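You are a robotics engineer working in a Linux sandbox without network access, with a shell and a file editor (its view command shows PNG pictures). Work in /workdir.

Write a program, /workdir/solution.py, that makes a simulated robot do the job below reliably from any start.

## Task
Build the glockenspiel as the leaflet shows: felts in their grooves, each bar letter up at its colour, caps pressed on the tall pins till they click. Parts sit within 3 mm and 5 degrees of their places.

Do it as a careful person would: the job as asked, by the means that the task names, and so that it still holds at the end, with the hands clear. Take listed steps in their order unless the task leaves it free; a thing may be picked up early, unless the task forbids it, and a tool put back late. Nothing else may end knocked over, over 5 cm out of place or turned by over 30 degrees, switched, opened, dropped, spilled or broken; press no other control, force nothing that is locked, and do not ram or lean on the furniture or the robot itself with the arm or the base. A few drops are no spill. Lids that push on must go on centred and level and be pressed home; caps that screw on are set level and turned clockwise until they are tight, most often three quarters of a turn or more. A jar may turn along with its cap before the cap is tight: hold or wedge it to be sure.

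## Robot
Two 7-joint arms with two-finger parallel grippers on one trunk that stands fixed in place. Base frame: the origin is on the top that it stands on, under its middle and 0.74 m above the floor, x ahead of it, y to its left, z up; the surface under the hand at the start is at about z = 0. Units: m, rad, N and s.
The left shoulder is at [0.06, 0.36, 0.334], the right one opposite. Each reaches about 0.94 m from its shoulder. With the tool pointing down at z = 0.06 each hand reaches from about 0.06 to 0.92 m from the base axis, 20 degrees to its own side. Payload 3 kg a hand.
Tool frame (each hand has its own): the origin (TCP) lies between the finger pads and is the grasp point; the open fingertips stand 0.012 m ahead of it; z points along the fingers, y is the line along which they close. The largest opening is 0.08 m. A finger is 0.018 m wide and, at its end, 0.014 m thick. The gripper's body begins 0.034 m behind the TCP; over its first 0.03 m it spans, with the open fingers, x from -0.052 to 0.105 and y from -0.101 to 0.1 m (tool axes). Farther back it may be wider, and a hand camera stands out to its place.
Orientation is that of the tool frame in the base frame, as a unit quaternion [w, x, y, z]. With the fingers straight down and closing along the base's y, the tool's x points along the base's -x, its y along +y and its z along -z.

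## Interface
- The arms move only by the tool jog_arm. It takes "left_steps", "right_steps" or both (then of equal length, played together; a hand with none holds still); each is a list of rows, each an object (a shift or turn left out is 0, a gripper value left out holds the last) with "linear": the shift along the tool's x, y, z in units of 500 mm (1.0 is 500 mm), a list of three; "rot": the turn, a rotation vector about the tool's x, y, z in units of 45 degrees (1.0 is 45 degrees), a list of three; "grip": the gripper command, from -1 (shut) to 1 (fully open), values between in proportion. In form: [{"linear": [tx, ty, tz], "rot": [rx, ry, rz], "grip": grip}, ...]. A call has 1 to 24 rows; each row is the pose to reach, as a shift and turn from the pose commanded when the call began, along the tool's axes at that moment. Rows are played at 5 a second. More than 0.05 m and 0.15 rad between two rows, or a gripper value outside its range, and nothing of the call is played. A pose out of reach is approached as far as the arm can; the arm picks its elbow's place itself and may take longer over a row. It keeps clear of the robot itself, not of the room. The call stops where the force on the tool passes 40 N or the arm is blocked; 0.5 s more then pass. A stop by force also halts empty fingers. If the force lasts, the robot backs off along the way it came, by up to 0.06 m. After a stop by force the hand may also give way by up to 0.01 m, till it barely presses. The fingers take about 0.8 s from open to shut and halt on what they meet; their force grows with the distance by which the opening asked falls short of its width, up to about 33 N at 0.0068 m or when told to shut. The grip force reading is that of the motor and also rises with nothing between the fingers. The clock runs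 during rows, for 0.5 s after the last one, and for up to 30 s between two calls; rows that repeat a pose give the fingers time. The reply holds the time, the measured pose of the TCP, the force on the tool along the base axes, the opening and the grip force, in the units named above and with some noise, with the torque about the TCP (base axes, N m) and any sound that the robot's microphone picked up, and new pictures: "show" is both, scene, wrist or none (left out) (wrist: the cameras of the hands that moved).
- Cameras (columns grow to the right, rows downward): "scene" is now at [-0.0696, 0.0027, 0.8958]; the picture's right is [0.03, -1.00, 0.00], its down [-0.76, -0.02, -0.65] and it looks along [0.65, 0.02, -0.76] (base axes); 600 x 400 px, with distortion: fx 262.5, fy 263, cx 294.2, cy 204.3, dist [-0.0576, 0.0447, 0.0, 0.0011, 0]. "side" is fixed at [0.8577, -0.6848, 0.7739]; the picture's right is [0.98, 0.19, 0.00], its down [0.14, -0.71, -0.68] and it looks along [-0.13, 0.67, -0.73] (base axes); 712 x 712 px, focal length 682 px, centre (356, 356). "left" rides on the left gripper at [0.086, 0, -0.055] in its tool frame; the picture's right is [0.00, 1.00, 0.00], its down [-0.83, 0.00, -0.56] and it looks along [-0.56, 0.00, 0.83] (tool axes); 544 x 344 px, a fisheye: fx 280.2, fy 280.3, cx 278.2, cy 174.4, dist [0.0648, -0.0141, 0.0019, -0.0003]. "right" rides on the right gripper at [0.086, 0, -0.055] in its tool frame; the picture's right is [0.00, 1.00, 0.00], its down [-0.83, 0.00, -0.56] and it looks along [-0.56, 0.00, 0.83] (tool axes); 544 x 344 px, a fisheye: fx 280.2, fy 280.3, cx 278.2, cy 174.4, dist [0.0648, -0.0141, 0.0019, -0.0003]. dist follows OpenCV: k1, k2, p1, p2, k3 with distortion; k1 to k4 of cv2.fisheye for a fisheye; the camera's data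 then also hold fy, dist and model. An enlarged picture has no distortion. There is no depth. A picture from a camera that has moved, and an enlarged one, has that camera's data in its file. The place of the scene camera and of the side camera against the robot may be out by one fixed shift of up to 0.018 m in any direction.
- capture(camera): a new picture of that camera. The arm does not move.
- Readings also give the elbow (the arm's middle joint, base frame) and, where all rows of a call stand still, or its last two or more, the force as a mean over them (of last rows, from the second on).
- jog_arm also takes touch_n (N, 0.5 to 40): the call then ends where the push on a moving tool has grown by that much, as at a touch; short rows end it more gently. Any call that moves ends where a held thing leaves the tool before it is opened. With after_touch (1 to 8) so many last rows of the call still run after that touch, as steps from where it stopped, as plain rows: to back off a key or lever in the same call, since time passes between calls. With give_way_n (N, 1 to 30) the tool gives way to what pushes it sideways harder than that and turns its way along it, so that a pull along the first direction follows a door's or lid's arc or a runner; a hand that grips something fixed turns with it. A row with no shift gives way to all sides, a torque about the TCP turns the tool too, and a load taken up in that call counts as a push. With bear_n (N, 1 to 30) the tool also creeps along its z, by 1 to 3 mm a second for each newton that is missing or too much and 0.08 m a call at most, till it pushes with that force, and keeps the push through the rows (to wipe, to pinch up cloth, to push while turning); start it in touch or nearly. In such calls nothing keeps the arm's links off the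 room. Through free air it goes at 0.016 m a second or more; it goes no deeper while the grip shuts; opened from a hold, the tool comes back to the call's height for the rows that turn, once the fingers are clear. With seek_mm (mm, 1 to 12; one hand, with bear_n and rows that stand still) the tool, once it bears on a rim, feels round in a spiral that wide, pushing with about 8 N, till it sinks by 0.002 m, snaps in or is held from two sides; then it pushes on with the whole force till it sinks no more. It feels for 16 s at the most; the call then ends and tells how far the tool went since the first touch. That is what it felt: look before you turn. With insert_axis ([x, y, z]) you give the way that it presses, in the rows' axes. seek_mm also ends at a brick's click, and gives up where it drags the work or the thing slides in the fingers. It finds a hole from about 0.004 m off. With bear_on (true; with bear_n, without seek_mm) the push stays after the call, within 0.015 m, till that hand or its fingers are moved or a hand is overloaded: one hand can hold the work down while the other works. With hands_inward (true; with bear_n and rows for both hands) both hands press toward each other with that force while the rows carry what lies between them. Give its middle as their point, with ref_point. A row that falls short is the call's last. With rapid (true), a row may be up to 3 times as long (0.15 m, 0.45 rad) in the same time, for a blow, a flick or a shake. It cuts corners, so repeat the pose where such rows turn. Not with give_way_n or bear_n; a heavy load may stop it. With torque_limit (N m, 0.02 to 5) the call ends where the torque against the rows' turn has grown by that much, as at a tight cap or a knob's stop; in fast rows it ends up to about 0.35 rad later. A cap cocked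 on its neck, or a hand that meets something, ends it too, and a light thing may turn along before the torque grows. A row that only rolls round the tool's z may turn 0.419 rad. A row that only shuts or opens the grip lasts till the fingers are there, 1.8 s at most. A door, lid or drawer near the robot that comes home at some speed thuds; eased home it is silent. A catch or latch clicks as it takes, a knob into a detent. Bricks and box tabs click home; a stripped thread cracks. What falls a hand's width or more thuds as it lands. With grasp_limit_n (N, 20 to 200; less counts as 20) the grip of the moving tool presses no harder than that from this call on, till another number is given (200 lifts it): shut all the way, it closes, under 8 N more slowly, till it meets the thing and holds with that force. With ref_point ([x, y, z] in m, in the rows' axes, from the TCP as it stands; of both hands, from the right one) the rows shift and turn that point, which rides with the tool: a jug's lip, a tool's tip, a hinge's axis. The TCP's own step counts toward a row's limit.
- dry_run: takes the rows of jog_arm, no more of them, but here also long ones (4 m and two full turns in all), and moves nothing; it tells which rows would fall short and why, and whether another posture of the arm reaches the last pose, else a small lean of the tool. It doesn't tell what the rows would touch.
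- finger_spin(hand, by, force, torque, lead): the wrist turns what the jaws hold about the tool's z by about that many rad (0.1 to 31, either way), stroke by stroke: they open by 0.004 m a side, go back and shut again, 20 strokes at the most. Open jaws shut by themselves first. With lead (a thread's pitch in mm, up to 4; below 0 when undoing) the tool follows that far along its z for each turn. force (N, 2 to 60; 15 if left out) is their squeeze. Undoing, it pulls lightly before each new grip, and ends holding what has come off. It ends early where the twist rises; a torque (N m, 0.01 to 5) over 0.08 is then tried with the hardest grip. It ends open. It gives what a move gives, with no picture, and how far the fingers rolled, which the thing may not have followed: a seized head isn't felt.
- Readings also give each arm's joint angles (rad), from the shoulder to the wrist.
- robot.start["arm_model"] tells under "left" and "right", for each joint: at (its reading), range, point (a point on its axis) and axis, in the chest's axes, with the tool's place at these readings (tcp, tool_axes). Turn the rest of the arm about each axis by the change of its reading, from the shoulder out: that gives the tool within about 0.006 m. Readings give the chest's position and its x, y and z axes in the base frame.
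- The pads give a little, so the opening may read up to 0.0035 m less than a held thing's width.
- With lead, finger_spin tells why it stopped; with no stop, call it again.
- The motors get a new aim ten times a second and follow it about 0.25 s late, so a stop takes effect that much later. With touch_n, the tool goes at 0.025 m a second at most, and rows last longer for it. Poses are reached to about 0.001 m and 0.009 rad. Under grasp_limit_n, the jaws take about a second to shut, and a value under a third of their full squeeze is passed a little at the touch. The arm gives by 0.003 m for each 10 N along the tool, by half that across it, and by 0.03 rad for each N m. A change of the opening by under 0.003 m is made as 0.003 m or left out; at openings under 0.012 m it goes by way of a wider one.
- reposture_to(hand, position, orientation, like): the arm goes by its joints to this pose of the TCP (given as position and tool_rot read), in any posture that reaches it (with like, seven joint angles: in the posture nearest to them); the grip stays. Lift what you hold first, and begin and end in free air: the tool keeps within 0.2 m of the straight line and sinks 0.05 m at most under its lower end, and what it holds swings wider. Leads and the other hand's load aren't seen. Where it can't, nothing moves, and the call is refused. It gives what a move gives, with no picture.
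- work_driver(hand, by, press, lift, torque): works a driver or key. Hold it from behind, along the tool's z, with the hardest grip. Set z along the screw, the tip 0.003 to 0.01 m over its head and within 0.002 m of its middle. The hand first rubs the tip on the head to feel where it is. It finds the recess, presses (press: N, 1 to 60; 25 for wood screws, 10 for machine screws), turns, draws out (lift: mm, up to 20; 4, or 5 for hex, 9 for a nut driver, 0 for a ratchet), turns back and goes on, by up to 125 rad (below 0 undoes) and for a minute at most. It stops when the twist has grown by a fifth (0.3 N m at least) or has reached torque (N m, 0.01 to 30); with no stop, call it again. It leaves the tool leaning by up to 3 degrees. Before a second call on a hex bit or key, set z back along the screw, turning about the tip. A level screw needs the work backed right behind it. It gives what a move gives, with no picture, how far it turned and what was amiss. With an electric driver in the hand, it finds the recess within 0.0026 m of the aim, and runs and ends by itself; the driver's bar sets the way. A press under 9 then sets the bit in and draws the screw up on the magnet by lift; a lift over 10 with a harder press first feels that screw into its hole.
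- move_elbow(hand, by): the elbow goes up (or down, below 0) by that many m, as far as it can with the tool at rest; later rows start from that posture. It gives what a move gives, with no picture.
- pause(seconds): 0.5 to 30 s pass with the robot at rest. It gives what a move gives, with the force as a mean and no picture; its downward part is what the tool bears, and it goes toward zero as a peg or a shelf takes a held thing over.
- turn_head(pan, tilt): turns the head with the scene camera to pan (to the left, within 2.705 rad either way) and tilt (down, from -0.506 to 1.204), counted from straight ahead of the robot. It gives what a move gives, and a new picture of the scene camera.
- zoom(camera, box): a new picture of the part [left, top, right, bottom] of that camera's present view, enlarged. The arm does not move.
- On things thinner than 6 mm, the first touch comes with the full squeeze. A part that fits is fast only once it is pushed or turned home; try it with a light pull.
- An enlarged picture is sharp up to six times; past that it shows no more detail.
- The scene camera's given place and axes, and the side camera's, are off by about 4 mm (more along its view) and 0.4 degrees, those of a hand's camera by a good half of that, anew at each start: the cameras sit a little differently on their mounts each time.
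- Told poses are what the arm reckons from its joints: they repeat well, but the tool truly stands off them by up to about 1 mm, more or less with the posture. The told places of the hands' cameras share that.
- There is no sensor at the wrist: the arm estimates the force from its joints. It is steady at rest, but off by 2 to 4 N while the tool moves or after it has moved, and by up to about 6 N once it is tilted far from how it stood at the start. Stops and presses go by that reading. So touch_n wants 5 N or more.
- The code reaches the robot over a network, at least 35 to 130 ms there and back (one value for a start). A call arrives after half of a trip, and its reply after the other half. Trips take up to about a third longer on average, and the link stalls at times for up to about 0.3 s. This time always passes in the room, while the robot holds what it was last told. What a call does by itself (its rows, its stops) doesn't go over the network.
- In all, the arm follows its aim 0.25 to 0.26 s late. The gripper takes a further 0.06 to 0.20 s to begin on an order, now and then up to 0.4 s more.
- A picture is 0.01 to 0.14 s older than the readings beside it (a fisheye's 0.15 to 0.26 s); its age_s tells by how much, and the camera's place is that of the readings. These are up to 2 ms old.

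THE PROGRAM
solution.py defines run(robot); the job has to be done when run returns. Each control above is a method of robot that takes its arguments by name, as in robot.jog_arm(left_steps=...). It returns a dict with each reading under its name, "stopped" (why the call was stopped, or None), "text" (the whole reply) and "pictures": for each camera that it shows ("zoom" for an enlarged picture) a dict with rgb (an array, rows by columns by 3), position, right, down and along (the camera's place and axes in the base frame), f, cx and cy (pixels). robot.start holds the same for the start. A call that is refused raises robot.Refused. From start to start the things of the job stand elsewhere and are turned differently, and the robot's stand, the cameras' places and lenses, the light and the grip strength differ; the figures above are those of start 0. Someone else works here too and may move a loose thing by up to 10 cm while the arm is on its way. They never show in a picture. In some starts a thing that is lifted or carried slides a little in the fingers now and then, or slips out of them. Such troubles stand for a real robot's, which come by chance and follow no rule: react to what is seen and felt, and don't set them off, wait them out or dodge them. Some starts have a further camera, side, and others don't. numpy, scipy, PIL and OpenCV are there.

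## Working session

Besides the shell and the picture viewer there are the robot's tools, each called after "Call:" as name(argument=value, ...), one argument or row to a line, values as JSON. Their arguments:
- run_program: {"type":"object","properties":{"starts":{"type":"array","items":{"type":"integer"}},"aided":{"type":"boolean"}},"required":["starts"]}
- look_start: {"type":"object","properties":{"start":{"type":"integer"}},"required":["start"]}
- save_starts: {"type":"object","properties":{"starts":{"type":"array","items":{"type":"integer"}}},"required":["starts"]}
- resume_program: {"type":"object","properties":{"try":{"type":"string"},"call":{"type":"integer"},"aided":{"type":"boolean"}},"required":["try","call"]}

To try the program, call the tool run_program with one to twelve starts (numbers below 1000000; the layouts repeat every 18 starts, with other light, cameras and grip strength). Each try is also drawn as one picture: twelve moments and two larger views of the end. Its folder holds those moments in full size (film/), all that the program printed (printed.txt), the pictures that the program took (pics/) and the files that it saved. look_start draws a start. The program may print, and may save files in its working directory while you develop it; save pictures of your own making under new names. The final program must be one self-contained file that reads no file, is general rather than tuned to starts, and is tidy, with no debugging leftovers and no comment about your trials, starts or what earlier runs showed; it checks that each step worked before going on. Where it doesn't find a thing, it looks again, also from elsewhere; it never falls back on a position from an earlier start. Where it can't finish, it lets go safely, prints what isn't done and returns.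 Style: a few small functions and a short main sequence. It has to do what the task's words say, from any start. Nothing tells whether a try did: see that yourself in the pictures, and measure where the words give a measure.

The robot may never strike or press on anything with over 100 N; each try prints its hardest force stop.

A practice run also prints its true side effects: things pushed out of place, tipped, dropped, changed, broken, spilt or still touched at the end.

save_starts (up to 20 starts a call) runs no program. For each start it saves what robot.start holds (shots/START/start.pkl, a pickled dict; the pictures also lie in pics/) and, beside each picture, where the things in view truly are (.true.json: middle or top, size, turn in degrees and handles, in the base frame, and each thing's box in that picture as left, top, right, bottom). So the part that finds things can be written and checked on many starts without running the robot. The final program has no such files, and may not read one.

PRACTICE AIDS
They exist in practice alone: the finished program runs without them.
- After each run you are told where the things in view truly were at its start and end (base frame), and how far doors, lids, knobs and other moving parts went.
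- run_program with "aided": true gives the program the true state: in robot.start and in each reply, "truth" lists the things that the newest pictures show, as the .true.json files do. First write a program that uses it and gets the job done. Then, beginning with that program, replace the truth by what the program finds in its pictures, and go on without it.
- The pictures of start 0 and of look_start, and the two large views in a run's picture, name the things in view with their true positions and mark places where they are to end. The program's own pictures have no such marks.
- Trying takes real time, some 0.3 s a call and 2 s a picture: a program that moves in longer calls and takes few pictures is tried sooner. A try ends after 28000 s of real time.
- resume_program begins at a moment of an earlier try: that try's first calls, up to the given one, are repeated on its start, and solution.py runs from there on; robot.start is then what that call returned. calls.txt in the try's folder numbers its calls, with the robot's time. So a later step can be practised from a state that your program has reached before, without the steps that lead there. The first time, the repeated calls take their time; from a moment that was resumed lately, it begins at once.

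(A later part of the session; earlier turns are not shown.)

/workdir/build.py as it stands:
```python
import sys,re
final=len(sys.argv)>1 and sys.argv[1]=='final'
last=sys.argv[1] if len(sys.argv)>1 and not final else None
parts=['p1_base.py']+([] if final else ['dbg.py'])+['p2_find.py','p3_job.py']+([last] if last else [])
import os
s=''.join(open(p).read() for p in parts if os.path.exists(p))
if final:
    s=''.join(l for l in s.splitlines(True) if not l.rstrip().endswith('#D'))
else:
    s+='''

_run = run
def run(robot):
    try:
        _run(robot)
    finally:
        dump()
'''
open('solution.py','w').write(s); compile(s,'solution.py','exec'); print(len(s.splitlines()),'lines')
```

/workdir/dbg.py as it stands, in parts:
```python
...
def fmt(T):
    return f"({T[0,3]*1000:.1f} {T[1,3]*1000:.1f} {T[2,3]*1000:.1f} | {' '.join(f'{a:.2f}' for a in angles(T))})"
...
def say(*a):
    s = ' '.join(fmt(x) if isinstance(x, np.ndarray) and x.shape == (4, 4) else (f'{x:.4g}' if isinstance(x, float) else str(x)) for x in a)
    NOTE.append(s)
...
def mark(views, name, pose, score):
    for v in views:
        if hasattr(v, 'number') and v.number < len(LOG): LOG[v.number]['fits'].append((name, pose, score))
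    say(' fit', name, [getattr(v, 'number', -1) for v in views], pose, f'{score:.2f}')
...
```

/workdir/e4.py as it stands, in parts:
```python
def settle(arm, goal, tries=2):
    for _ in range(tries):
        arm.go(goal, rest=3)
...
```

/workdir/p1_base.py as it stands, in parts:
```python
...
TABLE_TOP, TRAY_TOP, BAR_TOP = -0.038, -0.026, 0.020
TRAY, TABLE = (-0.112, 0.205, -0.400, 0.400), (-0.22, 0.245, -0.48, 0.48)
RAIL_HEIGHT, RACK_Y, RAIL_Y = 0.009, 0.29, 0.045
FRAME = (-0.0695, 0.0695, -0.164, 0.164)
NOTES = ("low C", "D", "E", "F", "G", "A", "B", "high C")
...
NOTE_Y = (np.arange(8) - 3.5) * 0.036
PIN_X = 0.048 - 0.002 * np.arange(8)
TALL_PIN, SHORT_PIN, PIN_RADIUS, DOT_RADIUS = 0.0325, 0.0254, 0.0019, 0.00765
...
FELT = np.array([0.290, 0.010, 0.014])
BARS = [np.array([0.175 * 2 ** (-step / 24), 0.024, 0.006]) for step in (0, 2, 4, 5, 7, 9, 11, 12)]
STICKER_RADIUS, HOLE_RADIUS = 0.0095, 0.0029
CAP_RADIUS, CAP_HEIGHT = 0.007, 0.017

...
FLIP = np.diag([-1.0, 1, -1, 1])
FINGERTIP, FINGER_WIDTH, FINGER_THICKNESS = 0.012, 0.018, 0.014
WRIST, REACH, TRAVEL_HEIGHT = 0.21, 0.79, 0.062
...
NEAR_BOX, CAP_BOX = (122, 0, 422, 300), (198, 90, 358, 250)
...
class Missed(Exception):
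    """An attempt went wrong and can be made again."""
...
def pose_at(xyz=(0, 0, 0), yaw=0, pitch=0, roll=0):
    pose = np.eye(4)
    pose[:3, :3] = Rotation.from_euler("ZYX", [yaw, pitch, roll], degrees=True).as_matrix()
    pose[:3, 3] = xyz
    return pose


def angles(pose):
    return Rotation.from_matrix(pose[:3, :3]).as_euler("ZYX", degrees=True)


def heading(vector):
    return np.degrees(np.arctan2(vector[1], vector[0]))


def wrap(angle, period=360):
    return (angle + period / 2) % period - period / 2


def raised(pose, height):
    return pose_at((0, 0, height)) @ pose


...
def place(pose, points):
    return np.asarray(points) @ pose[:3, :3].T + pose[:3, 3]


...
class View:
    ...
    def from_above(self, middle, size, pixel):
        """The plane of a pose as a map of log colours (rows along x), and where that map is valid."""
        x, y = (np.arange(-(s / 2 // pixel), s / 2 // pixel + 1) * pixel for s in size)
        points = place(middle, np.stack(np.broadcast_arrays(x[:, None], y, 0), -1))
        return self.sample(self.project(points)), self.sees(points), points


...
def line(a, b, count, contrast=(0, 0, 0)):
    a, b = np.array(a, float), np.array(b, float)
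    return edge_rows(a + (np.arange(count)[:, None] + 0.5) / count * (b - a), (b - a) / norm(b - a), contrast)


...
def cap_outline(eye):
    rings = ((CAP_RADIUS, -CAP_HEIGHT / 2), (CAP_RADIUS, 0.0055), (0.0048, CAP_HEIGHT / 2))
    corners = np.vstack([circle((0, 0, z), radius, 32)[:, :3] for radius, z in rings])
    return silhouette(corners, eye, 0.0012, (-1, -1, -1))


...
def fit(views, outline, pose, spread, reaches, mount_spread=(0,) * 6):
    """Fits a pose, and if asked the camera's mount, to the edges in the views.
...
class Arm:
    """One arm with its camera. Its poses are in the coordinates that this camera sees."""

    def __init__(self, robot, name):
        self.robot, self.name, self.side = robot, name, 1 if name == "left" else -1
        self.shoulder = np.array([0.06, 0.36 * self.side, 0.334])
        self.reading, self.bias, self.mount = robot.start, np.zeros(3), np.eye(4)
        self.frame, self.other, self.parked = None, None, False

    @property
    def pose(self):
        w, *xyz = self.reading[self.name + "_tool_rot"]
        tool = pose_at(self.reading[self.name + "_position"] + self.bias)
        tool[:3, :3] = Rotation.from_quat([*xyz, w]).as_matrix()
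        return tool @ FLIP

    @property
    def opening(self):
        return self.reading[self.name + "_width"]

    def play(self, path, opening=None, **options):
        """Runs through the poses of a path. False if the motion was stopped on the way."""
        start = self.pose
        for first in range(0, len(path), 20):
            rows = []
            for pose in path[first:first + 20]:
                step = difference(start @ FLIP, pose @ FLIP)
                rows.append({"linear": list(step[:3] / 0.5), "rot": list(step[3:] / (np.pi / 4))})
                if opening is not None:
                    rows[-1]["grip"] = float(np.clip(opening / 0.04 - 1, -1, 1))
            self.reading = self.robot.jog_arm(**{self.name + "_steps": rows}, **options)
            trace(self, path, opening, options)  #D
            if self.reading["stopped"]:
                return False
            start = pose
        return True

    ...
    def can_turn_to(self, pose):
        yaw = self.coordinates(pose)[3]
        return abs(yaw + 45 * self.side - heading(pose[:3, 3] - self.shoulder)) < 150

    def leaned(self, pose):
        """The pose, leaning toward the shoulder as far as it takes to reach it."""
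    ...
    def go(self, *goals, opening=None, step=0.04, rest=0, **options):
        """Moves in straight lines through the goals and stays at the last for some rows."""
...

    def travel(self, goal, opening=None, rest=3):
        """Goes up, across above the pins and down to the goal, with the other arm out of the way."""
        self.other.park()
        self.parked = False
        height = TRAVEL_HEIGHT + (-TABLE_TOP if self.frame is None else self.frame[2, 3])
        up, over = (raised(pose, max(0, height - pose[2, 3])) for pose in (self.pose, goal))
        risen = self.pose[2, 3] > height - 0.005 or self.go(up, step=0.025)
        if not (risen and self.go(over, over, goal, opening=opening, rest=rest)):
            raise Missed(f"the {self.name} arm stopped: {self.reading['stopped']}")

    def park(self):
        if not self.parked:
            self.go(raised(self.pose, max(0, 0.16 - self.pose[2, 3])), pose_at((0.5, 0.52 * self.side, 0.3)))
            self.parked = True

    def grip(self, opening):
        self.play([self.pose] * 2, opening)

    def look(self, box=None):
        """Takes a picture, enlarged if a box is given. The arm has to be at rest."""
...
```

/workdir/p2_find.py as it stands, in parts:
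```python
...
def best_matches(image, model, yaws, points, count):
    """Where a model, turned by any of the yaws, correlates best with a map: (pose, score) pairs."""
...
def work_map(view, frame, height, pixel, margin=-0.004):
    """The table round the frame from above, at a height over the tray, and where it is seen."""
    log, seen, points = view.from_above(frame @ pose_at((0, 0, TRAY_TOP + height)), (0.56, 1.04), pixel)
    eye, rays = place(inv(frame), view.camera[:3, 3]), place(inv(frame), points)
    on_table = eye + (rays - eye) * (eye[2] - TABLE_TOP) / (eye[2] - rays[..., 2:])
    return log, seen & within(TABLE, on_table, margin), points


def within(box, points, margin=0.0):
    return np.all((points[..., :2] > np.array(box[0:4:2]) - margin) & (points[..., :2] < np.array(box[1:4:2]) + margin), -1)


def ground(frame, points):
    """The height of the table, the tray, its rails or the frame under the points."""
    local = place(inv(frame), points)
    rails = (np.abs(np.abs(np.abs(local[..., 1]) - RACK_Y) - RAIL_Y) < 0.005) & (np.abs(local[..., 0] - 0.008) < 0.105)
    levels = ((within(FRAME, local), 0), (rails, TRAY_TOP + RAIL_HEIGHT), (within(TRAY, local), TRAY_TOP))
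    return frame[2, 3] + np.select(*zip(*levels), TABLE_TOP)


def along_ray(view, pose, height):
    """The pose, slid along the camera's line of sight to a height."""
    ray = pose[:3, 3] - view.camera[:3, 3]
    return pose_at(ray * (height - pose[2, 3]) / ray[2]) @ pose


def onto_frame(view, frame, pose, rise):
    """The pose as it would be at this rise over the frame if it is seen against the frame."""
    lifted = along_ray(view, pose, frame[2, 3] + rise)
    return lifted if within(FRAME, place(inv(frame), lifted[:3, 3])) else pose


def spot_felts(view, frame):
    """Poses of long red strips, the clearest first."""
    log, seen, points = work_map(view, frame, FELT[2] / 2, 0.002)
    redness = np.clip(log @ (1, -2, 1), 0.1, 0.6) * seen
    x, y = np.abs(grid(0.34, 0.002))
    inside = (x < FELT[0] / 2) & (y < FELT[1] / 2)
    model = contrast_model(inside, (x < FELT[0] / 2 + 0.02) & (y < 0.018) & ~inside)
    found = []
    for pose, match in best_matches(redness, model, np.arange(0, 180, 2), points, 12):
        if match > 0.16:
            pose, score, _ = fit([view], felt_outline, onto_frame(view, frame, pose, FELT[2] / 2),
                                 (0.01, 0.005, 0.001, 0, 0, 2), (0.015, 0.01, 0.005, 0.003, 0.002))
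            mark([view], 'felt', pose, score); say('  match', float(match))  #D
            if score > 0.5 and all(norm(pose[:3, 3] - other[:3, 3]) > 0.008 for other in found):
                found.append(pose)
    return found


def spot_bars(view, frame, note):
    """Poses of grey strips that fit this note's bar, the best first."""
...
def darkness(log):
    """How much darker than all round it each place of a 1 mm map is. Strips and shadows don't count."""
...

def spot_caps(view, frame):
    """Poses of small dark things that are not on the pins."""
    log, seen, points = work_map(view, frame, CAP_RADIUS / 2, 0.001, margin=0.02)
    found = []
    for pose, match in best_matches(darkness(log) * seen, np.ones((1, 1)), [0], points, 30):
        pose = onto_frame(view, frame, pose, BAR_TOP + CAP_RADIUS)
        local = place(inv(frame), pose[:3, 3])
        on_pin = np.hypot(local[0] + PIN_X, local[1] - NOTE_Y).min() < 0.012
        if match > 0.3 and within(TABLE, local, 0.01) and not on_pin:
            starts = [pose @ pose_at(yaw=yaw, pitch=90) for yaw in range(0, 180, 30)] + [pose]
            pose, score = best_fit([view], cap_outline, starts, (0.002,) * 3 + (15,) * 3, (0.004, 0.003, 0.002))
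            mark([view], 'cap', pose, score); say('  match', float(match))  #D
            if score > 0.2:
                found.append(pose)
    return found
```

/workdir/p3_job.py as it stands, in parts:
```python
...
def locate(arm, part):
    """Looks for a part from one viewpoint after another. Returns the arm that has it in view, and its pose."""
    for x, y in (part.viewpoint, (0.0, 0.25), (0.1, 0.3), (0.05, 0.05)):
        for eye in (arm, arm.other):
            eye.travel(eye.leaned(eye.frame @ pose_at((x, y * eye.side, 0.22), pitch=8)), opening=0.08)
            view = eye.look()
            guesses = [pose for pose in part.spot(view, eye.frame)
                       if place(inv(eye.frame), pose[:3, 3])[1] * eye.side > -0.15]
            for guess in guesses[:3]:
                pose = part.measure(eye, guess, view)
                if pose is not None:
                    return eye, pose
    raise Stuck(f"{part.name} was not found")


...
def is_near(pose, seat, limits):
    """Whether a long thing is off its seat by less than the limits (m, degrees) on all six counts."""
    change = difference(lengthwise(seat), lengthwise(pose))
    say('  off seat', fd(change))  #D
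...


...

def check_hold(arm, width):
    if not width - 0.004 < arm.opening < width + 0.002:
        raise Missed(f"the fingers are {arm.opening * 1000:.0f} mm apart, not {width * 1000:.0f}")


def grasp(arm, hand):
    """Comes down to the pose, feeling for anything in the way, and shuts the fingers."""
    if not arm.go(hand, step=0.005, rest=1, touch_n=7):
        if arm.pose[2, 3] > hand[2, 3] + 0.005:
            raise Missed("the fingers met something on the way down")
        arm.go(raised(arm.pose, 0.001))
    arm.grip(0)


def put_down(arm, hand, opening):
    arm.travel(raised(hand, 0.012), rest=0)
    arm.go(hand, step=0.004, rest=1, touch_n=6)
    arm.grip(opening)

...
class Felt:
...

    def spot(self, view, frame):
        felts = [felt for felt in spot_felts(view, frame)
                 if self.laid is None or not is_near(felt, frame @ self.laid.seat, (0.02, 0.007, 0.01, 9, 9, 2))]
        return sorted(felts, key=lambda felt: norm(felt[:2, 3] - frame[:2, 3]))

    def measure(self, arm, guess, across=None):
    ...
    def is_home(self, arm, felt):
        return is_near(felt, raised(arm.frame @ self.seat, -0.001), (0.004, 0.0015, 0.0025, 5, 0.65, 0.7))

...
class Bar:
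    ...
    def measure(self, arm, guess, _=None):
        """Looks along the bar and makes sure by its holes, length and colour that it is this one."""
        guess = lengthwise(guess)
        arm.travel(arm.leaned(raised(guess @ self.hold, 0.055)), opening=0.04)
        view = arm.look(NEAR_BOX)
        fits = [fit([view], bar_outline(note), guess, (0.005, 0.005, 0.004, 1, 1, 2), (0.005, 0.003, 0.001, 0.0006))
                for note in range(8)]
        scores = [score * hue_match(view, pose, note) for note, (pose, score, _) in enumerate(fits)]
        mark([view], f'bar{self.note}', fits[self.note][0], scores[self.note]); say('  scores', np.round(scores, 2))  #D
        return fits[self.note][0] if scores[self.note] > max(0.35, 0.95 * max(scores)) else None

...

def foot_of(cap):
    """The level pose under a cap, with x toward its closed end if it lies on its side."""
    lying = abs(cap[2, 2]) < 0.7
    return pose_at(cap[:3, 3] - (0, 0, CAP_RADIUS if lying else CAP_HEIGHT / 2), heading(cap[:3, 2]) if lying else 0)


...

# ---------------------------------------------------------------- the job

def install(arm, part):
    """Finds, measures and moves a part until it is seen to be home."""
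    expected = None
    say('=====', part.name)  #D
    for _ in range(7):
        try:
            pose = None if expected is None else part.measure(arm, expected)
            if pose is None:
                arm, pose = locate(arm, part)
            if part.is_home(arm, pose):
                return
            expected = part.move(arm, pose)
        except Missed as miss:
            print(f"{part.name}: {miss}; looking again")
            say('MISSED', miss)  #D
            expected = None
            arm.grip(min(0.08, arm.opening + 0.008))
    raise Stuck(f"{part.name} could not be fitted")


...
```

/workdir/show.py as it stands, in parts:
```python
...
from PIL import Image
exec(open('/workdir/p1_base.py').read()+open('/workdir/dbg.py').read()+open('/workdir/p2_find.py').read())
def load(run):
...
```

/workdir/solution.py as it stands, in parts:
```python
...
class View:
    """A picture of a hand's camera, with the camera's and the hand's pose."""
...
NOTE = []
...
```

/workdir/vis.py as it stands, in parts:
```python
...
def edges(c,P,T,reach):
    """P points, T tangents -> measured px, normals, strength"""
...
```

View /workdir/tmp/m1.png

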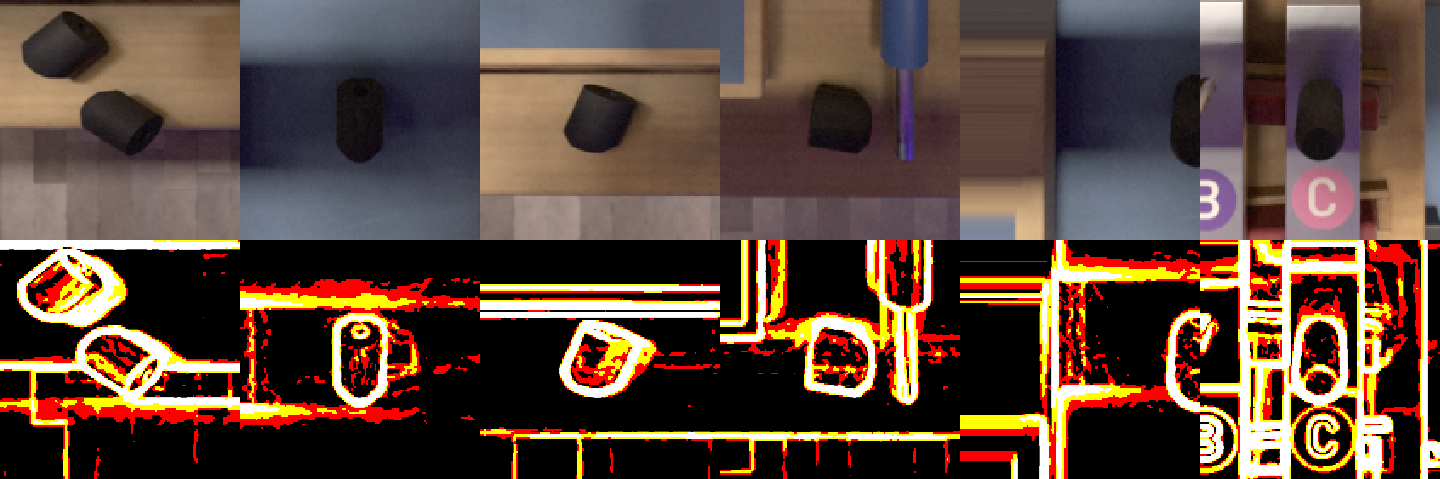

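```bash
cd /workdir && cp p3_job.py old_p3_job_v1.py && python3 - <<'E'
s=open('p1_base.py').read()
s=s.replace("""    rings = ((CAP_RADIUS, -CAP_HEIGHT / 2), (CAP_RADIUS, 0.0055), (0.0048, CAP_HEIGHT / 2))
""","""    rings = ((0.0068, -0.0083), (0.0068, 0.0057), (0.0046, 0.0083))
""")
s=s.replace("CAP_RADIUS, CAP_HEIGHT = 0.007, 0.017","CAP_RADIUS, CAP_HEIGHT, CAP_SEAT = 0.007, 0.017, 0.0305")
s=s.replace("FINGERTIP, FINGER_WIDTH, FINGER_THICKNESS = 0.012, 0.018, 0.014","FINGERTIP, FINGER_WIDTH, FINGER_THICKNESS, PALM = 0.012, 0.018, 0.014, 0.034")
s=s.replace('''    def travel(self, goal, opening=None, rest=3):
        """Goes up, across above the pins and down to the goal, with the other arm out of the way."""
        self.other.park()
        self.parked = False
        height = TRAVEL_HEIGHT + (-TABLE_TOP if self.frame is None else self.frame[2, 3])
''','''    def travel(self, goal, opening=None, rest=3, height=TRAVEL_HEIGHT):
        """Goes up, across at a height over the frame and down to the goal, with the other arm out of the way."""
        self.other.park()
        self.parked = False
        height += -TABLE_TOP if self.frame is None else self.frame[2, 3]
''')
s=s.replace("self.frame, self.other, self.parked = None, None, False","self.frame, self.other, self.parked = None, None, False\n        self.false_spots, self.failed_grasps = [], []")
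open('p1_base.py','w').write(s)

s=open('p2_find.py').read()
a=s.index('def ground'); b=s.index('def along_ray')
s=s[:a]+'''def ground(frame, points):
    """The height of what stands under the points once the bars are on: table, tray, rails, frame, pins."""
    local = place(inv(frame), points)
    x, y = local[..., 0], local[..., 1]
    note = np.clip(np.round(y / 0.036 + 3.5), 0, 7).astype(int)
    levels = ((np.hypot(x + PIN_X[note], y - NOTE_Y[note]) < CAP_RADIUS + 0.002, CAP_SEAT + CAP_HEIGHT / 2),
              (np.hypot(x - PIN_X[note], y - NOTE_Y[note]) < 0.005, SHORT_PIN),
              ((np.abs(x) < np.array(BARS)[note, 0] / 2 + 0.001) & (np.abs(y - NOTE_Y[note]) < 0.018), BAR_TOP),
              (within(FRAME, local, 0.001), 0),
              ((np.abs(np.abs(np.abs(y) - RACK_Y) - RAIL_Y) < 0.005) & (np.abs(x - 0.008) < 0.105), TRAY_TOP + RAIL_HEIGHT),
              (within(TRAY, local), TRAY_TOP))
    return frame[2, 3] + np.select(*zip(*levels), TABLE_TOP)


'''+s[b:]
s=s.replace("if match > 0.16:","if match > 0.28:").replace("if score > 0.5 and all(","if score > 0.65 and all(")
a=s.index('def spot_caps')
s=s[:a]+'''def spot_caps(view, frame):
    """Places of small dark things that are not on the pins, each with how clearly it shows."""
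    log, seen, points = work_map(view, frame, CAP_RADIUS / 2, 0.001, margin=0.02)
    light = cv2.GaussianBlur(log.max(axis=-1), (0, 0), 2.5)
    dark = np.minimum(darkness(log), np.percentile(light[seen], 75) - light - 0.45) * seen
    found = []
    for pose, match in best_matches(dark, np.ones((1, 1)), [0], points, 30):
        pose = onto_frame(view, frame, pose, BAR_TOP + CAP_RADIUS)
        local = place(inv(frame), pose[:3, 3])
        on_pin = np.hypot(local[0] + PIN_X, local[1] - NOTE_Y).min() < 0.011
        if match > 0.3 and within(TABLE, local, 0.01) and not on_pin:
            found.append((pose, match))
            mark([view], 'cap', pose, match) if match > 0.5 else 0  #D
    return found


def pinpoint(views, frame, guess):
    """The point near the guess that is a dark spot in all the views and at a cap's height over the ground."""
    best = []
    for height in frame[2, 3] + np.arange(TABLE_TOP, BAR_TOP + 0.003, 0.003) + CAP_RADIUS:
        maps = [view.from_above(pose_at((*guess[:2, 3], height)), (0.09, 0.09), 0.001) for view in views]
        points = maps[0][2]
        rests = np.abs(height - CAP_RADIUS - ground(frame, points)) < 0.007
        rests = cv2.dilate(np.uint8(rests), np.ones((7, 7)))
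        if rests.any():
            dark = np.min([darkness(log) * seen for log, seen, _ in maps], axis=0) * rests
            dark -= 12 * norm(points - guess[:3, 3], axis=-1)
            best.append((dark.max(), points.reshape(-1, 3)[dark.argmax()]))
    say('  pinpoint', round(max(b[0] for b in best), 2))  #D
    return max(best, key=lambda pair: pair[0])[1]


def clutter(views, frame, middle):
    """The points round a pose, a little above it, near which all the views show sharp edges."""
    busy = True
    for view in views:
        log, seen, points = view.from_above(raised(middle, 0.005), (0.08, 0.08), 0.0005)
        sharp = norm(np.dstack(np.gradient(cv2.GaussianBlur(log, (0, 0), 1.2), axis=(0, 1))), axis=2) > 0.17
        busy &= (cv2.dilate(np.uint8(sharp), np.ones((9, 9))) > 0) | ~seen
    beside = norm(points - middle[:3, 3], axis=-1) > 0.013
    return points[busy & beside & within(TABLE, place(inv(frame), points), -0.006)]
'''
open('p2_find.py','w').write(s)

s=open('p3_job.py').read()
a=s.index('def foot_of'); b=s.index('# ---------------------------------------------------------------- the job')
s=s[:a]+'''def lies(cap):
    return abs(cap[2, 2]) < 0.7


def foot_of(cap):
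    """The level pose under a cap, with x toward its closed end if it lies on its side."""
    if lies(cap):
        return pose_at(cap[:3, 3] - (0, 0, CAP_RADIUS), heading(cap[:3, 2]))
    return pose_at(cap[:3, 3] - (0, 0, CAP_HEIGHT / 2))


def bench(arm):
    """The place between the emptied rails where this arm stands caps up."""
    return arm.frame @ pose_at((0, RACK_Y * arm.side, TRAY_TOP))


def needed_lift(frame, hand, opening, floor):
    """How far the hand has to be raised to keep its fingertips and its body off the ground."""
    out = np.linspace(CAP_RADIUS, opening / 2 + FINGER_THICKNESS + 0.001, 8)
    tips = [(x, y, -FINGERTIP - 0.0008) for x in np.linspace(-0.01, 0.01, 7) for y in np.r_[out, -out]]
    body = [(x, y, PALM - 0.002) for x in np.linspace(-0.025, 0.025, 7) for y in np.linspace(-0.103, 0.103, 25)]
    camera = [(x, y, PALM + 0.011) for x in np.linspace(-0.105, 0.052, 19) for y in np.linspace(-0.03, 0.03, 7)]
    points = place(hand, tips + body + camera)
    return max(0, np.max(np.maximum(ground(frame, points), floor) - points[:, 2]))


def plan_cap_grasp(arm, views, cap):
    """The hand's pose and opening that take the cap most squarely and touch nothing else."""
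    foot, plans = foot_of(cap), []
    others = clutter(views, arm.frame, foot)
    for turn in range(0, 360, 15):
        sin, cos = np.abs([np.sin(np.radians(turn)), np.cos(np.radians(turn))])
        opening = 0.007 + (2 * CAP_RADIUS * cos + CAP_HEIGHT * sin if lies(cap) else 2 * CAP_RADIUS)
        for shift in (0, -0.003, 0.003, -0.006, 0.006):
            hand = arm.leaned(foot @ pose_at(yaw=turn) @ pose_at((shift, 0, 0.013 if lies(cap) else 0.0175)))
            if arm.can_turn_to(hand) and arm.can_turn_to(bench(arm) @ inv(foot) @ hand):
                lift = needed_lift(arm.frame, hand, opening, foot[2, 3])
                x, y, _ = np.abs(place(inv(hand), others)).T
                touched = np.sum((x < FINGER_WIDTH / 2) & (np.abs(y - (opening + FINGER_THICKNESS) / 2) < FINGER_THICKNESS / 2))
                repeats = sum(norm(hand[:2, 3] - failed[:2, 3]) < 0.012 and abs(hand[:3, 1] @ failed[:3, 1]) > 0.9
                              for failed in arm.failed_grasps)
                cost = (lift / 0.001 + touched / 60 + abs(shift) / 0.004 + abs(angles(hand)[0]) / 200 + 4 * repeats
                        + lies(cap) * (abs(wrap(turn, 90)) / 10 + sin / 2))
                plans.append((cost, raised(hand, lift), opening))
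                plans[-1] += ((turn, shift, round(lift * 1000, 1), int(touched)),)  #D
    say('  plan', *[(round(float(c), 2), fmt(h), k) for c, h, o, k in sorted(plans, key=lambda plan: plan[0])[:1]])  #D
    return min(plans, key=lambda plan: plan[0])[1:3]


class Cap:
    viewpoint = (0.1, 0.3)

    def __init__(self, note):
        self.name, self.views, self.clicked = f"the cap of {NOTES[note]}", None, False
        self.seat = pose_at((-PIN_X[note], NOTE_Y[note], CAP_SEAT))

    def spot(self, arm, view):
        """Any loose cap will do. One on the bench or on the frame is in the way, so it comes first."""
        def rank(spot):
            place_, match = spot[0][:3, 3], spot[1]
            in_the_way = norm(place_ - bench(arm)[:3, 3]) < 0.05 or within(FRAME, place(inv(arm.frame), place_), -0.01)
            return match + 0.5 * in_the_way - sum(norm(place_ - false[:3, 3]) < 0.012 for false in arm.false_spots)

        return [spot[0] for spot in sorted(spot_caps(view, arm.frame), key=rank, reverse=True) if rank(spot) > -0.3]

    def is_on_pin(self, arm, cap):
        return norm((cap - arm.frame @ self.seat)[:2, 3]) < 0.003

    def measure(self, arm, guess, _=None):
        """Looks at the place from two sides and fits every way that a cap can lie or stand there."""
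        local = place(inv(arm.frame), guess[:3, 3])
        in_the_open = within(TRAY, local, -0.02) and not within(FRAME, local, 0.04) or self.is_on_pin(arm, guess)
        toward = 0 if in_the_open else np.clip(wrap(heading(-local) * arm.side + 90) - 90, -140, 0)
        first, second = (arm.leaned(pose_at(guess[:3, 3] + (0, 0, 0.06), (toward + turn) * arm.side)) for turn in (35, -35))
        arm.travel(first, opening=0.04)
        self.views = [arm.look(CAP_BOX)]
        arm.go(second, rest=3)
        self.views.append(arm.look(CAP_BOX))
        if self.is_on_pin(arm, guess):
            starts = [raised(guess, rise) for rise in (0, 0.004, 0.008)]
        else:
            middle = pinpoint(self.views, arm.frame, guess)
            starts = [pose_at(middle, yaw, 90) for yaw in range(0, 360, 30)] + [pose_at(middle), pose_at(middle, 0, 180)]
        fits = [fit(self.views, cap_outline, start, (0.003,) * 3 + (20 if lies(start) else 2, 2, 0), (0.003, 0.002, 0.001, 0.0005))[:2]
                for start in starts]
        cap, score = max(fits, key=lambda pair: pair[1])
        mark(self.views, 'cap', cap, score); say('  local', np.round(place(inv(arm.frame), cap[:3, 3]) * 1000, 1), 'axis', round(heading(cap[:3, 2])), round(cap[2, 2], 2), 'next', round(max([0] + [s for p, s in fits if p[:3, 2] @ cap[:3, 2] < 0.7]), 2))  #D
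        if score > 0.55:
            return cap
        arm.false_spots.append(guess)

    def is_home(self, arm, cap):
        say('  cap off', np.round(1000 * place(inv(arm.frame @ self.seat), cap[:3, 3]), 1)) if self.is_on_pin(arm, cap) else 0  #D
        return self.clicked and norm((cap - arm.frame @ self.seat)[:3, 3]) < 0.002

    def tip(self, arm, cap):
        """Gives a cap at the bench most of a quarter turn, closed end upward, and lets it settle."""
        hand = foot_of(cap) @ pose_at((0.0045, 0, 0.0157), pitch=45)
        tipped = bench(arm) @ pose_at((0, 0, 0.0172), pitch=-30)
        arm.go(raised(hand, 0.04), raised(hand, 0.015), opening=0.022, rest=1)
        grasp(arm, hand, 2 * CAP_RADIUS)
        arm.go(raised(hand, 0.012), raised(tipped, 0.01), step=0.01)
        check_hold(arm, 2 * CAP_RADIUS)
        arm.go(tipped, step=0.003, rest=1, touch_n=6)
        arm.grip(0.022)

    def in_hand(self, arm, guess):
        check_hold(arm, 2 * CAP_RADIUS)
        view = arm.look(NEAR_BOX)
        cap, score, _ = fit([view], cap_outline, view.hand @ guess, (0.002, 0.0003, 0.001, 0, 3, 0), (0.004, 0.002, 0.001, 0.0005))
        mark([view], 'cap', cap, score); say('  in hand', inv(view.hand) @ cap, guess, 'flipped', fit([view], cap_outline, cap @ pose_at(roll=180), (0.002, 0.0003, 0.001, 0, 3, 0), (0.002, 0.001, 0.0005))[1])  #D
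        return inv(view.hand) @ cap if score > 0.5 else None

    def press(self, arm, held):
        """Sets the held cap on its pin and presses it home. False if it didn't go on."""
        over = raised(arm.frame @ self.seat, TALL_PIN + CAP_HEIGHT / 2 - CAP_SEAT)
        arm.travel(raised(over @ inv(held), 0.006))
        held = self.in_hand(arm, held)
        if held is None:
            return False
        arm.go(raised(over @ inv(held), 0.004), raised(over @ inv(held), -0.006), step=0.002, rest=1, touch_n=6)
        say('  depth', 1000 * place(inv(over), (arm.pose @ held)[:3, 3]))  #D
        arm.play([arm.pose] * 10, bear_n=30, seek_mm=3)
        say('  depth', 1000 * place(inv(over), (arm.pose @ held)[:3, 3]))  #D
        self.clicked = arm.heard_click
        return self.clicked or (arm.pose @ held)[2, 3] < over[2, 3] - 0.005

    def push_home(self, arm, cap):
        """Pushes on a cap that sits on its pin, with the shut fingertips."""
        top = pose_at(cap[:3, 3] + (0, 0, CAP_HEIGHT / 2 + FINGERTIP))
        arm.travel(raised(top, 0.006), opening=0)
        arm.go(raised(top, -0.025), step=0.0015, touch_n=37)
        self.clicked = self.clicked or arm.heard_click

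    def move(self, arm, cap):
        """Presses a standing cap on; tips one that lies ready at the bench; brings any other there."""
        foot, at_bench = foot_of(cap), raised(bench(arm), CAP_RADIUS)
        if self.is_on_pin(arm, cap):
            self.push_home(arm, cap)
            return arm.frame @ self.seat
        if cap[2, 2] < 0.7 and norm((cap - at_bench)[:3, 3]) < 0.02 and abs(angles(foot)[0]) < 20:
            self.tip(arm, cap)
            return at_bench
        hand, opening = plan_cap_grasp(arm, self.views, cap)
        arm.go(raised(hand, 0.05), raised(hand, 0.022), opening=opening, rest=1)
        arm.failed_grasps.append(hand)
        grasp(arm, hand, 2 * CAP_RADIUS, CAP_HEIGHT + 0.002)
        arm.failed_grasps.pop()
        squarely = cap[2, 2] > 0.7 and hand[2, 2] > 0.9999 and norm((hand - cap)[:2, 3]) < 0.001
        if squarely and self.press(arm, pose_at((0, 0, cap[2, 3] - hand[2, 3]))):
            arm.grip(0.02)
            return arm.frame @ self.seat
        way = place(inv(arm.frame), np.linspace(arm.pose[:3, 3], at_bench[:3, 3]))
        put_down(arm, raised(bench(arm) @ inv(foot) @ hand, 0.0005), opening,
                 TRAVEL_HEIGHT if within(FRAME, way, 0.05).any() else 0.014)
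        return at_bench


'''+s[b:]
s=s.replace('''def check_hold(arm, width):
    if not width - 0.004 < arm.opening < width + 0.002:
        raise Missed(f"the fingers are {arm.opening * 1000:.0f} mm apart, not {width * 1000:.0f}")


def grasp(arm, hand):''','''def check_hold(arm, *widths):
    if not widths[0] - 0.004 < arm.opening < widths[-1] + 0.002:
        raise Missed(f"the fingers are {arm.opening * 1000:.0f} mm apart, not {widths[0] * 1000:.0f}")


def grasp(arm, hand, *widths):''')
s=s.replace('''    arm.grip(0)


def put_down(arm, hand, opening):
    arm.travel(raised(hand, 0.012), rest=0)
''','''    arm.grip(0)
    check_hold(arm, *widths)


def put_down(arm, hand, opening, height=TRAVEL_HEIGHT):
    arm.travel(raised(hand, 0.012), rest=0, height=height)
''')
s=s.replace("""        grasp(arm, hand)
        for _ in range(3):
            arm.travel(raised(seat @ inv(held), 0.02))""","""        grasp(arm, hand, FELT[1])
        for _ in range(3):
            arm.travel(raised(seat @ inv(held), 0.02))""")
s=s.replace("""        grasp(arm, hand)
        for _ in range(3):
            arm.travel(raised(seat @ inv(held), 0.026))""","""        grasp(arm, hand, BARS[self.note][1])
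        for _ in range(3):
            arm.travel(raised(seat @ inv(held), 0.026))""")
s=s.replace("part.spot(view, eye.frame)","part.spot(eye, view)")
s=s.replace('''    def spot(self, view, frame):
        felts = [felt for felt in spot_felts(view, frame)
                 if self.laid is None or not is_near(felt, frame @ self.laid.seat, (0.02, 0.007, 0.01, 9, 9, 2))]
        return sorted(felts, key=lambda felt: norm(felt[:2, 3] - frame[:2, 3]))
''','''    def spot(self, arm, view):
        felts = [felt for felt in spot_felts(view, arm.frame)
                 if self.laid is None or not is_near(felt, arm.frame @ self.laid.seat, (0.2, 0.007, 0.01, 9, 9, 3))]
        return sorted(felts, key=lambda felt: norm(felt[:2, 3] - arm.frame[:2, 3]))
''')
s=s.replace('''    def spot(self, view, frame):
        return spot_bars(view, frame, self.note)''','''    def spot(self, arm, view):
        return spot_bars(view, arm.frame, self.note)''')
s=s.replace("(0.004, 0.0015, 0.0025, 5, 0.65, 0.7)","(0.004, 0.0015, 0.0025, 5, 0.8, 0.7)")
s=s.replace("max(0.35, 0.95 * max(scores))","max(0.35, 0.9 * max(scores))")
s=s.replace("for _ in range(7):","for _ in range(14):")
open('p3_job.py','w').write(s)
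s=open('p1_base.py').read()
s=s.replace('''    def play(self, path''','''    @property
    def heard_click(self):
        return any(line.startswith("heard") and ("snap" in line or "click" in line) for line in self.reading["text"].splitlines())

    def play(self, path''')
open('p1_base.py','w').write(s)
E
grep -n "scores" runs/008_start*/trace.txt | cut -c1-120; grep -n "fit felt \[[0-9]*, \|off seat" runs/008_start3/trace.txt | head -24 | cut -c1-120
```

```text
runs/008_start3/trace.txt:170:  scores [0.84 0.6  0.37 0.   0.   0.   0.05 0.55]
runs/008_start3/trace.txt:185:  scores [0.76 0.77 0.54 0.   0.   0.   0.   0.44]
runs/008_start3/trace.txt:207:  scores [0.55 0.85 0.71 0.   0.   0.   0.   0.31]
runs/008_start3/trace.txt:222:  scores [0.35 0.79 0.77 0.05 0.   0.   0.   0.16]
runs/008_start3/trace.txt:244:  scores [0.36 0.68 0.82 0.06 0.   0.   0.   0.16]
runs/008_start3/trace.txt:259:  scores [0.27 0.54 0.8  0.24 0.   0.   0.   0.02]
runs/008_start3/trace.txt:281:  scores [0.   0.   0.22 0.85 0.48 0.   0.   0.  ]
runs/008_start3/trace.txt:296:  scores [0.   0.06 0.29 0.77 0.41 0.   0.   0.  ]
runs/008_start3/trace.txt:319:  scores [0.   0.   0.   0.47 0.82 0.52 0.   0.  ]
runs/008_start3/trace.txt:334:  scores [0.   0.   0.   0.52 0.76 0.37 0.   0.  ]
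runs/008_start3/trace.txt:356:  scores [0.   0.   0.   0.04 0.56 0.83 0.38 0.  ]
runs/008_start3/trace.txt:371:  scores [0.   0.   0.   0.16 0.57 0.76 0.22 0.  ]
runs/008_start3/trace.txt:393:  scores [0.01 0.   0.   0.   0.02 0.45 0.79 0.26]
runs/008_start3/trace.txt:408:  scores [0.15 0.   0.   0.   0.   0.17 0.75 0.44]
runs/008_start3/trace.txt:430:  scores [0.49 0.25 0.08 0.   0.   0.   0.3  0.72]
runs/008_start3/trace.txt:445:  scores [0.39 0.41 0.38 0.   0.   0.   0.   0.48]
50: fit felt [15, 14] (721.8 9.2 16.8 | 89.98 -0.40 -0.00) 0.81
51:  off seat [7.95 -155.48 -27.27 | 0.01 -0.40 3.30]
69: fit felt [18, 17] (565.7 11.7 42.0 | 86.89 -0.50 -0.00) 0.68
70:  off seat [1.38 0.46 -2.04 | 0.00 -0.50 0.21]
82:  off seat [0.81 -0.13 -1.22 | 0.00 0.00 0.05]
83:  off seat [11.05 -0.18 -0.02 | 0.00 0.00 0.05]
84:  off seat [10.82 -201.92 -26.86 | 0.00 0.00 3.24]
85:  off seat [129.91 -0.03 -0.08 | 0.00 0.00 0.10]
88: fit felt [20, 19] (573.3 143.4 37.5 | 86.66 -1.47 0.00) 0.55
89:  off seat [135.74 42.60 -6.57 | -0.08 -1.47 -6.38]
104:  off seat [1.13 -0.01 -1.27 | 0.00 0.00 0.05]
105:  off seat [11.11 -0.07 -0.06 | 0.00 0.00 0.05]
106:  off seat [11.15 -201.66 -26.92 | 0.00 0.00 3.10]
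107:  off seat [129.85 0.04 -0.10 | 0.00 0.00 0.07]
110: fit felt [22, 21] (573.3 142.2 39.4 | 86.74 -1.11 0.00) 0.53
111:  off seat [134.55 42.67 -4.67 | -0.06 -1.11 -6.30]
124:  off seat [0.64 -0.30 -1.27 | 0.00 0.00 0.03]
125:  off seat [10.84 -0.36 -0.04 | 0.00 0.00 0.03]
126:  off seat [10.83 -201.78 -27.04 | 0.00 0.00 3.16]
129: fit felt [24, 23] (769.0 9.3 16.8 | 90.04 -0.30 -0.00) 0.75
130:  off seat [-8.62 -145.62 -27.25 | -0.01 -0.30 -3.01]
148: fit felt [27, 26] (622.7 9.3 42.8 | 93.41 -0.57 -0.00) 0.60
149:  off seat [-0.84 0.43 -1.29 | 0.00 -0.57 0.37]
171:  off seat [35.69 -163.82 -31.37 | -0.09 -0.03 90.01]
```

```bash
cd /workdir && python3 - <<'E'
s=open('p3_job.py').read()
s=s.replace("""        return fits[self.note][0] if scores[self.note] > max(0.35, 0.9 * max(scores)) else None
""","""        bar, score, _ = fits[self.note]
        if scores[self.note] > max(0.35, 0.93 * max(scores)) or score > 0.5 and self.is_home(arm, bar):
            return bar
""")
open('p3_job.py','w').write(s)
E
python3 build.py && cat > t9.py <<'E'
import show,time
exec(open('solution.py').read())
L,view=show.load('8_3')
class A(Arm):
    def __init__(s,f):
        s.frame=f;s.side=1;s.shoulder=np.array([0.06,0.36,0.334]);s.false_spots=[];s.failed_grasps=[]
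    def travel(s,*a,**k):pass
    def go(s,*a,**k):pass
    def look(s,box=None): return s.v
def mk(n):
    v=view(n); w=View(dict(v.info['pic'],rgb=v.rgb),v.info['mount'],v.info['opening']); w.info=v.info; return w
for n in (60,70,72):
    v=mk(n); a=A(v.info['frame']); print([np.round(place(inv(a.frame),p[:3,3]),3)[:2].tolist() for p in Cap(3).spot(a,v)])
for n in (61,62,63,67,71,73):
    NOTE.clear(); v=mk(n); a=A(v.info['frame']); a.v=v; c=Cap(3); t=time.time()
    cap=c.measure(a,pose_at(v.info['fits'][-1][1][:3,3]+(0.003,0.002,0)))
    t1=time.time(); plan_cap_grasp(a,c.views,cap); print(n,round(t1-t,1),round(time.time()-t1,1),' '.join(NOTE))
E
python3 t9.py
```

```text
995 lines
[[-0.008, 0.114], [0.051, 0.113], [0.046, 0.113], [0.035, 0.113], [0.042, 0.15], [0.034, 0.15], [-0.005, 0.151], [0.058, 0.045], [0.009, 0.15], [0.209, 0.231], [0.037, 0.045], [0.052, 0.079], [0.207, 0.415], [0.013, 0.079], [0.003, 0.08], [0.21, 0.278], [0.236, 0.294], [0.061, 0.009]]
[[0.006, 0.114], [0.05, 0.114], [0.032, 0.149], [0.041, 0.149], [0.007, 0.291], [-0.006, 0.15], [0.054, 0.045], [0.008, 0.149], [0.038, 0.045], [0.207, 0.414], [-0.053, 0.011], [0.053, 0.079], [0.052, 0.01], [0.035, 0.079], [0.002, 0.08], [0.21, 0.278], [0.06, 0.009]]
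[[0.034, 0.114], [0.002, 0.114], [0.051, 0.114], [-0.008, 0.114], [0.032, 0.15], [0.055, 0.045], [-0.006, 0.15], [0.007, 0.29], [0.008, 0.15], [0.055, 0.079], [0.037, 0.045], [0.001, 0.079], [0.207, 0.415], [-0.049, 0.01], [-0.01, 0.079], [0.052, 0.01], [0.034, 0.079], [0.039, 0.01], [0.21, 0.278], [0.061, 0.009]]Traceback (most recent call last):
  File "/workdir/t9.py", line 17, in <module>
    t1=time.time(); plan_cap_grasp(a,c.views,cap); print(n,round(t1-t,1),round(time.time()-t1,1),' '.join(NOTE))
                    ~~~~~~~~~~~~~~^^^^^^^^^^^^^^^
  File "<string>", line 819, in plan_cap_grasp
  File "<string>", line 797, in foot_of
  File "<string>", line 792, in lies
TypeError: 'NoneType' object is not subscriptable
```

```bash
cd /workdir && python3 - <<'E'
s=open('p3_job.py').read()
a=s.index('    def spot(self, arm, view):\n        """Any loose'); b=s.index('    def is_on_pin')
s=s[:a]+'''    def spot(self, arm, view):
        """Any loose cap will do. One at the bench is in the way, so it comes first."""
        ranked = [(match + 0.5 * (norm((spot - bench(arm))[:3, 3]) < 0.03)
                   - sum(norm((spot - false)[:3, 3]) < 0.012 for false in arm.false_spots), spot)
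                  for spot, match in spot_caps(view, arm.frame)]
        return [spot for rank, spot in sorted(ranked, key=lambda pair: -pair[0]) if rank > 0]

'''+s[b:]
open('p3_job.py','w').write(s)
s=open('t9.py').read()
s=s.replace("t1=time.time(); plan_cap_grasp(a,c.views,cap);","t1=time.time(); cap is None or plan_cap_grasp(a,c.views,cap);").replace("Cap(3).spot(a,v)]","Cap(3).spot(a,v)[:7]]")
open('t9.py','w').write(s)
E
python3 build.py && python3 t9.py
```

```text
993 lines
[[0.209, 0.231], [0.207, 0.415], [0.21, 0.278], [-0.008, 0.114], [0.051, 0.113], [0.046, 0.113], [0.035, 0.113]]
[[0.007, 0.291], [0.207, 0.414], [0.21, 0.278], [0.006, 0.114], [0.05, 0.114], [0.032, 0.149], [0.041, 0.149]]
[[0.007, 0.29], [0.207, 0.415], [0.21, 0.278], [0.034, 0.114], [0.002, 0.114], [0.051, 0.114], [-0.008, 0.114]]
61 0.3 0.0   pinpoint 1.25  fit cap [-1, -1] (818.5 288.2 11.0 | -0.00 1.85 -0.04) 0.51   local [222.4 279.2 -26.6] axis 1 1 next 0.5
62 0.3 0.1   pinpoint 0.96  fit cap [-1, -1] (595.7 299.6 18.9 | -0.11 88.47 0.11) 0.83   local [ -0.4 290.2 -18.6] axis 0 0.03 next 0.57   plan (0.0, '(595.7 299.6 24.9 | -0.23 0.00 0.00)', (0, 0, 0, 0))
63 0.3 0.1   pinpoint 0.94  fit cap [-1, -1] (600.5 297.5 20.4 | -0.00 -0.46 0.25) 0.95   local [  4.4 288.2 -17.2] axis -152 1 next 0.58   plan (0.64, '(600.5 297.5 29.4 | -15.00 0.00 0.00)', (345, 0, 0, 34))
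67 0.3 0.1   pinpoint 1.26  fit cap [-1, -1] (816.2 236.1 6.8 | -27.17 89.32 -2.83) 0.81   local [220.2 227.1 -30.7] axis -24 0.01 next 0.6   plan (4.09, '(821.7 233.6 12.8 | -24.34 0.00 0.00)', (0, 0.006, 0, 148))
71 0.3 0.1   pinpoint 1.09  fit cap [-1, -1] (810.3 431.4 6.1 | -95.49 88.25 -174.51) 0.94   local [214.  422.5 -31.4] axis 79 -0.03 next 0.69   plan (7.75, '(809.2 425.5 12.3 | 79.01 0.00 0.00)', (0, -0.006, np.float64(0.2), 339))
73 0.3 0.1   pinpoint 1.28  fit cap [-1, -1] (816.2 283.9 6.6 | -55.75 89.25 -4.25) 0.93   local [220.  274.9 -31. ] axis -51 0.01 next 0.54   plan (6.43, '(819.1 284.3 12.6 | 8.51 0.00 0.00)', (60, 0.003, 0, 132))
```

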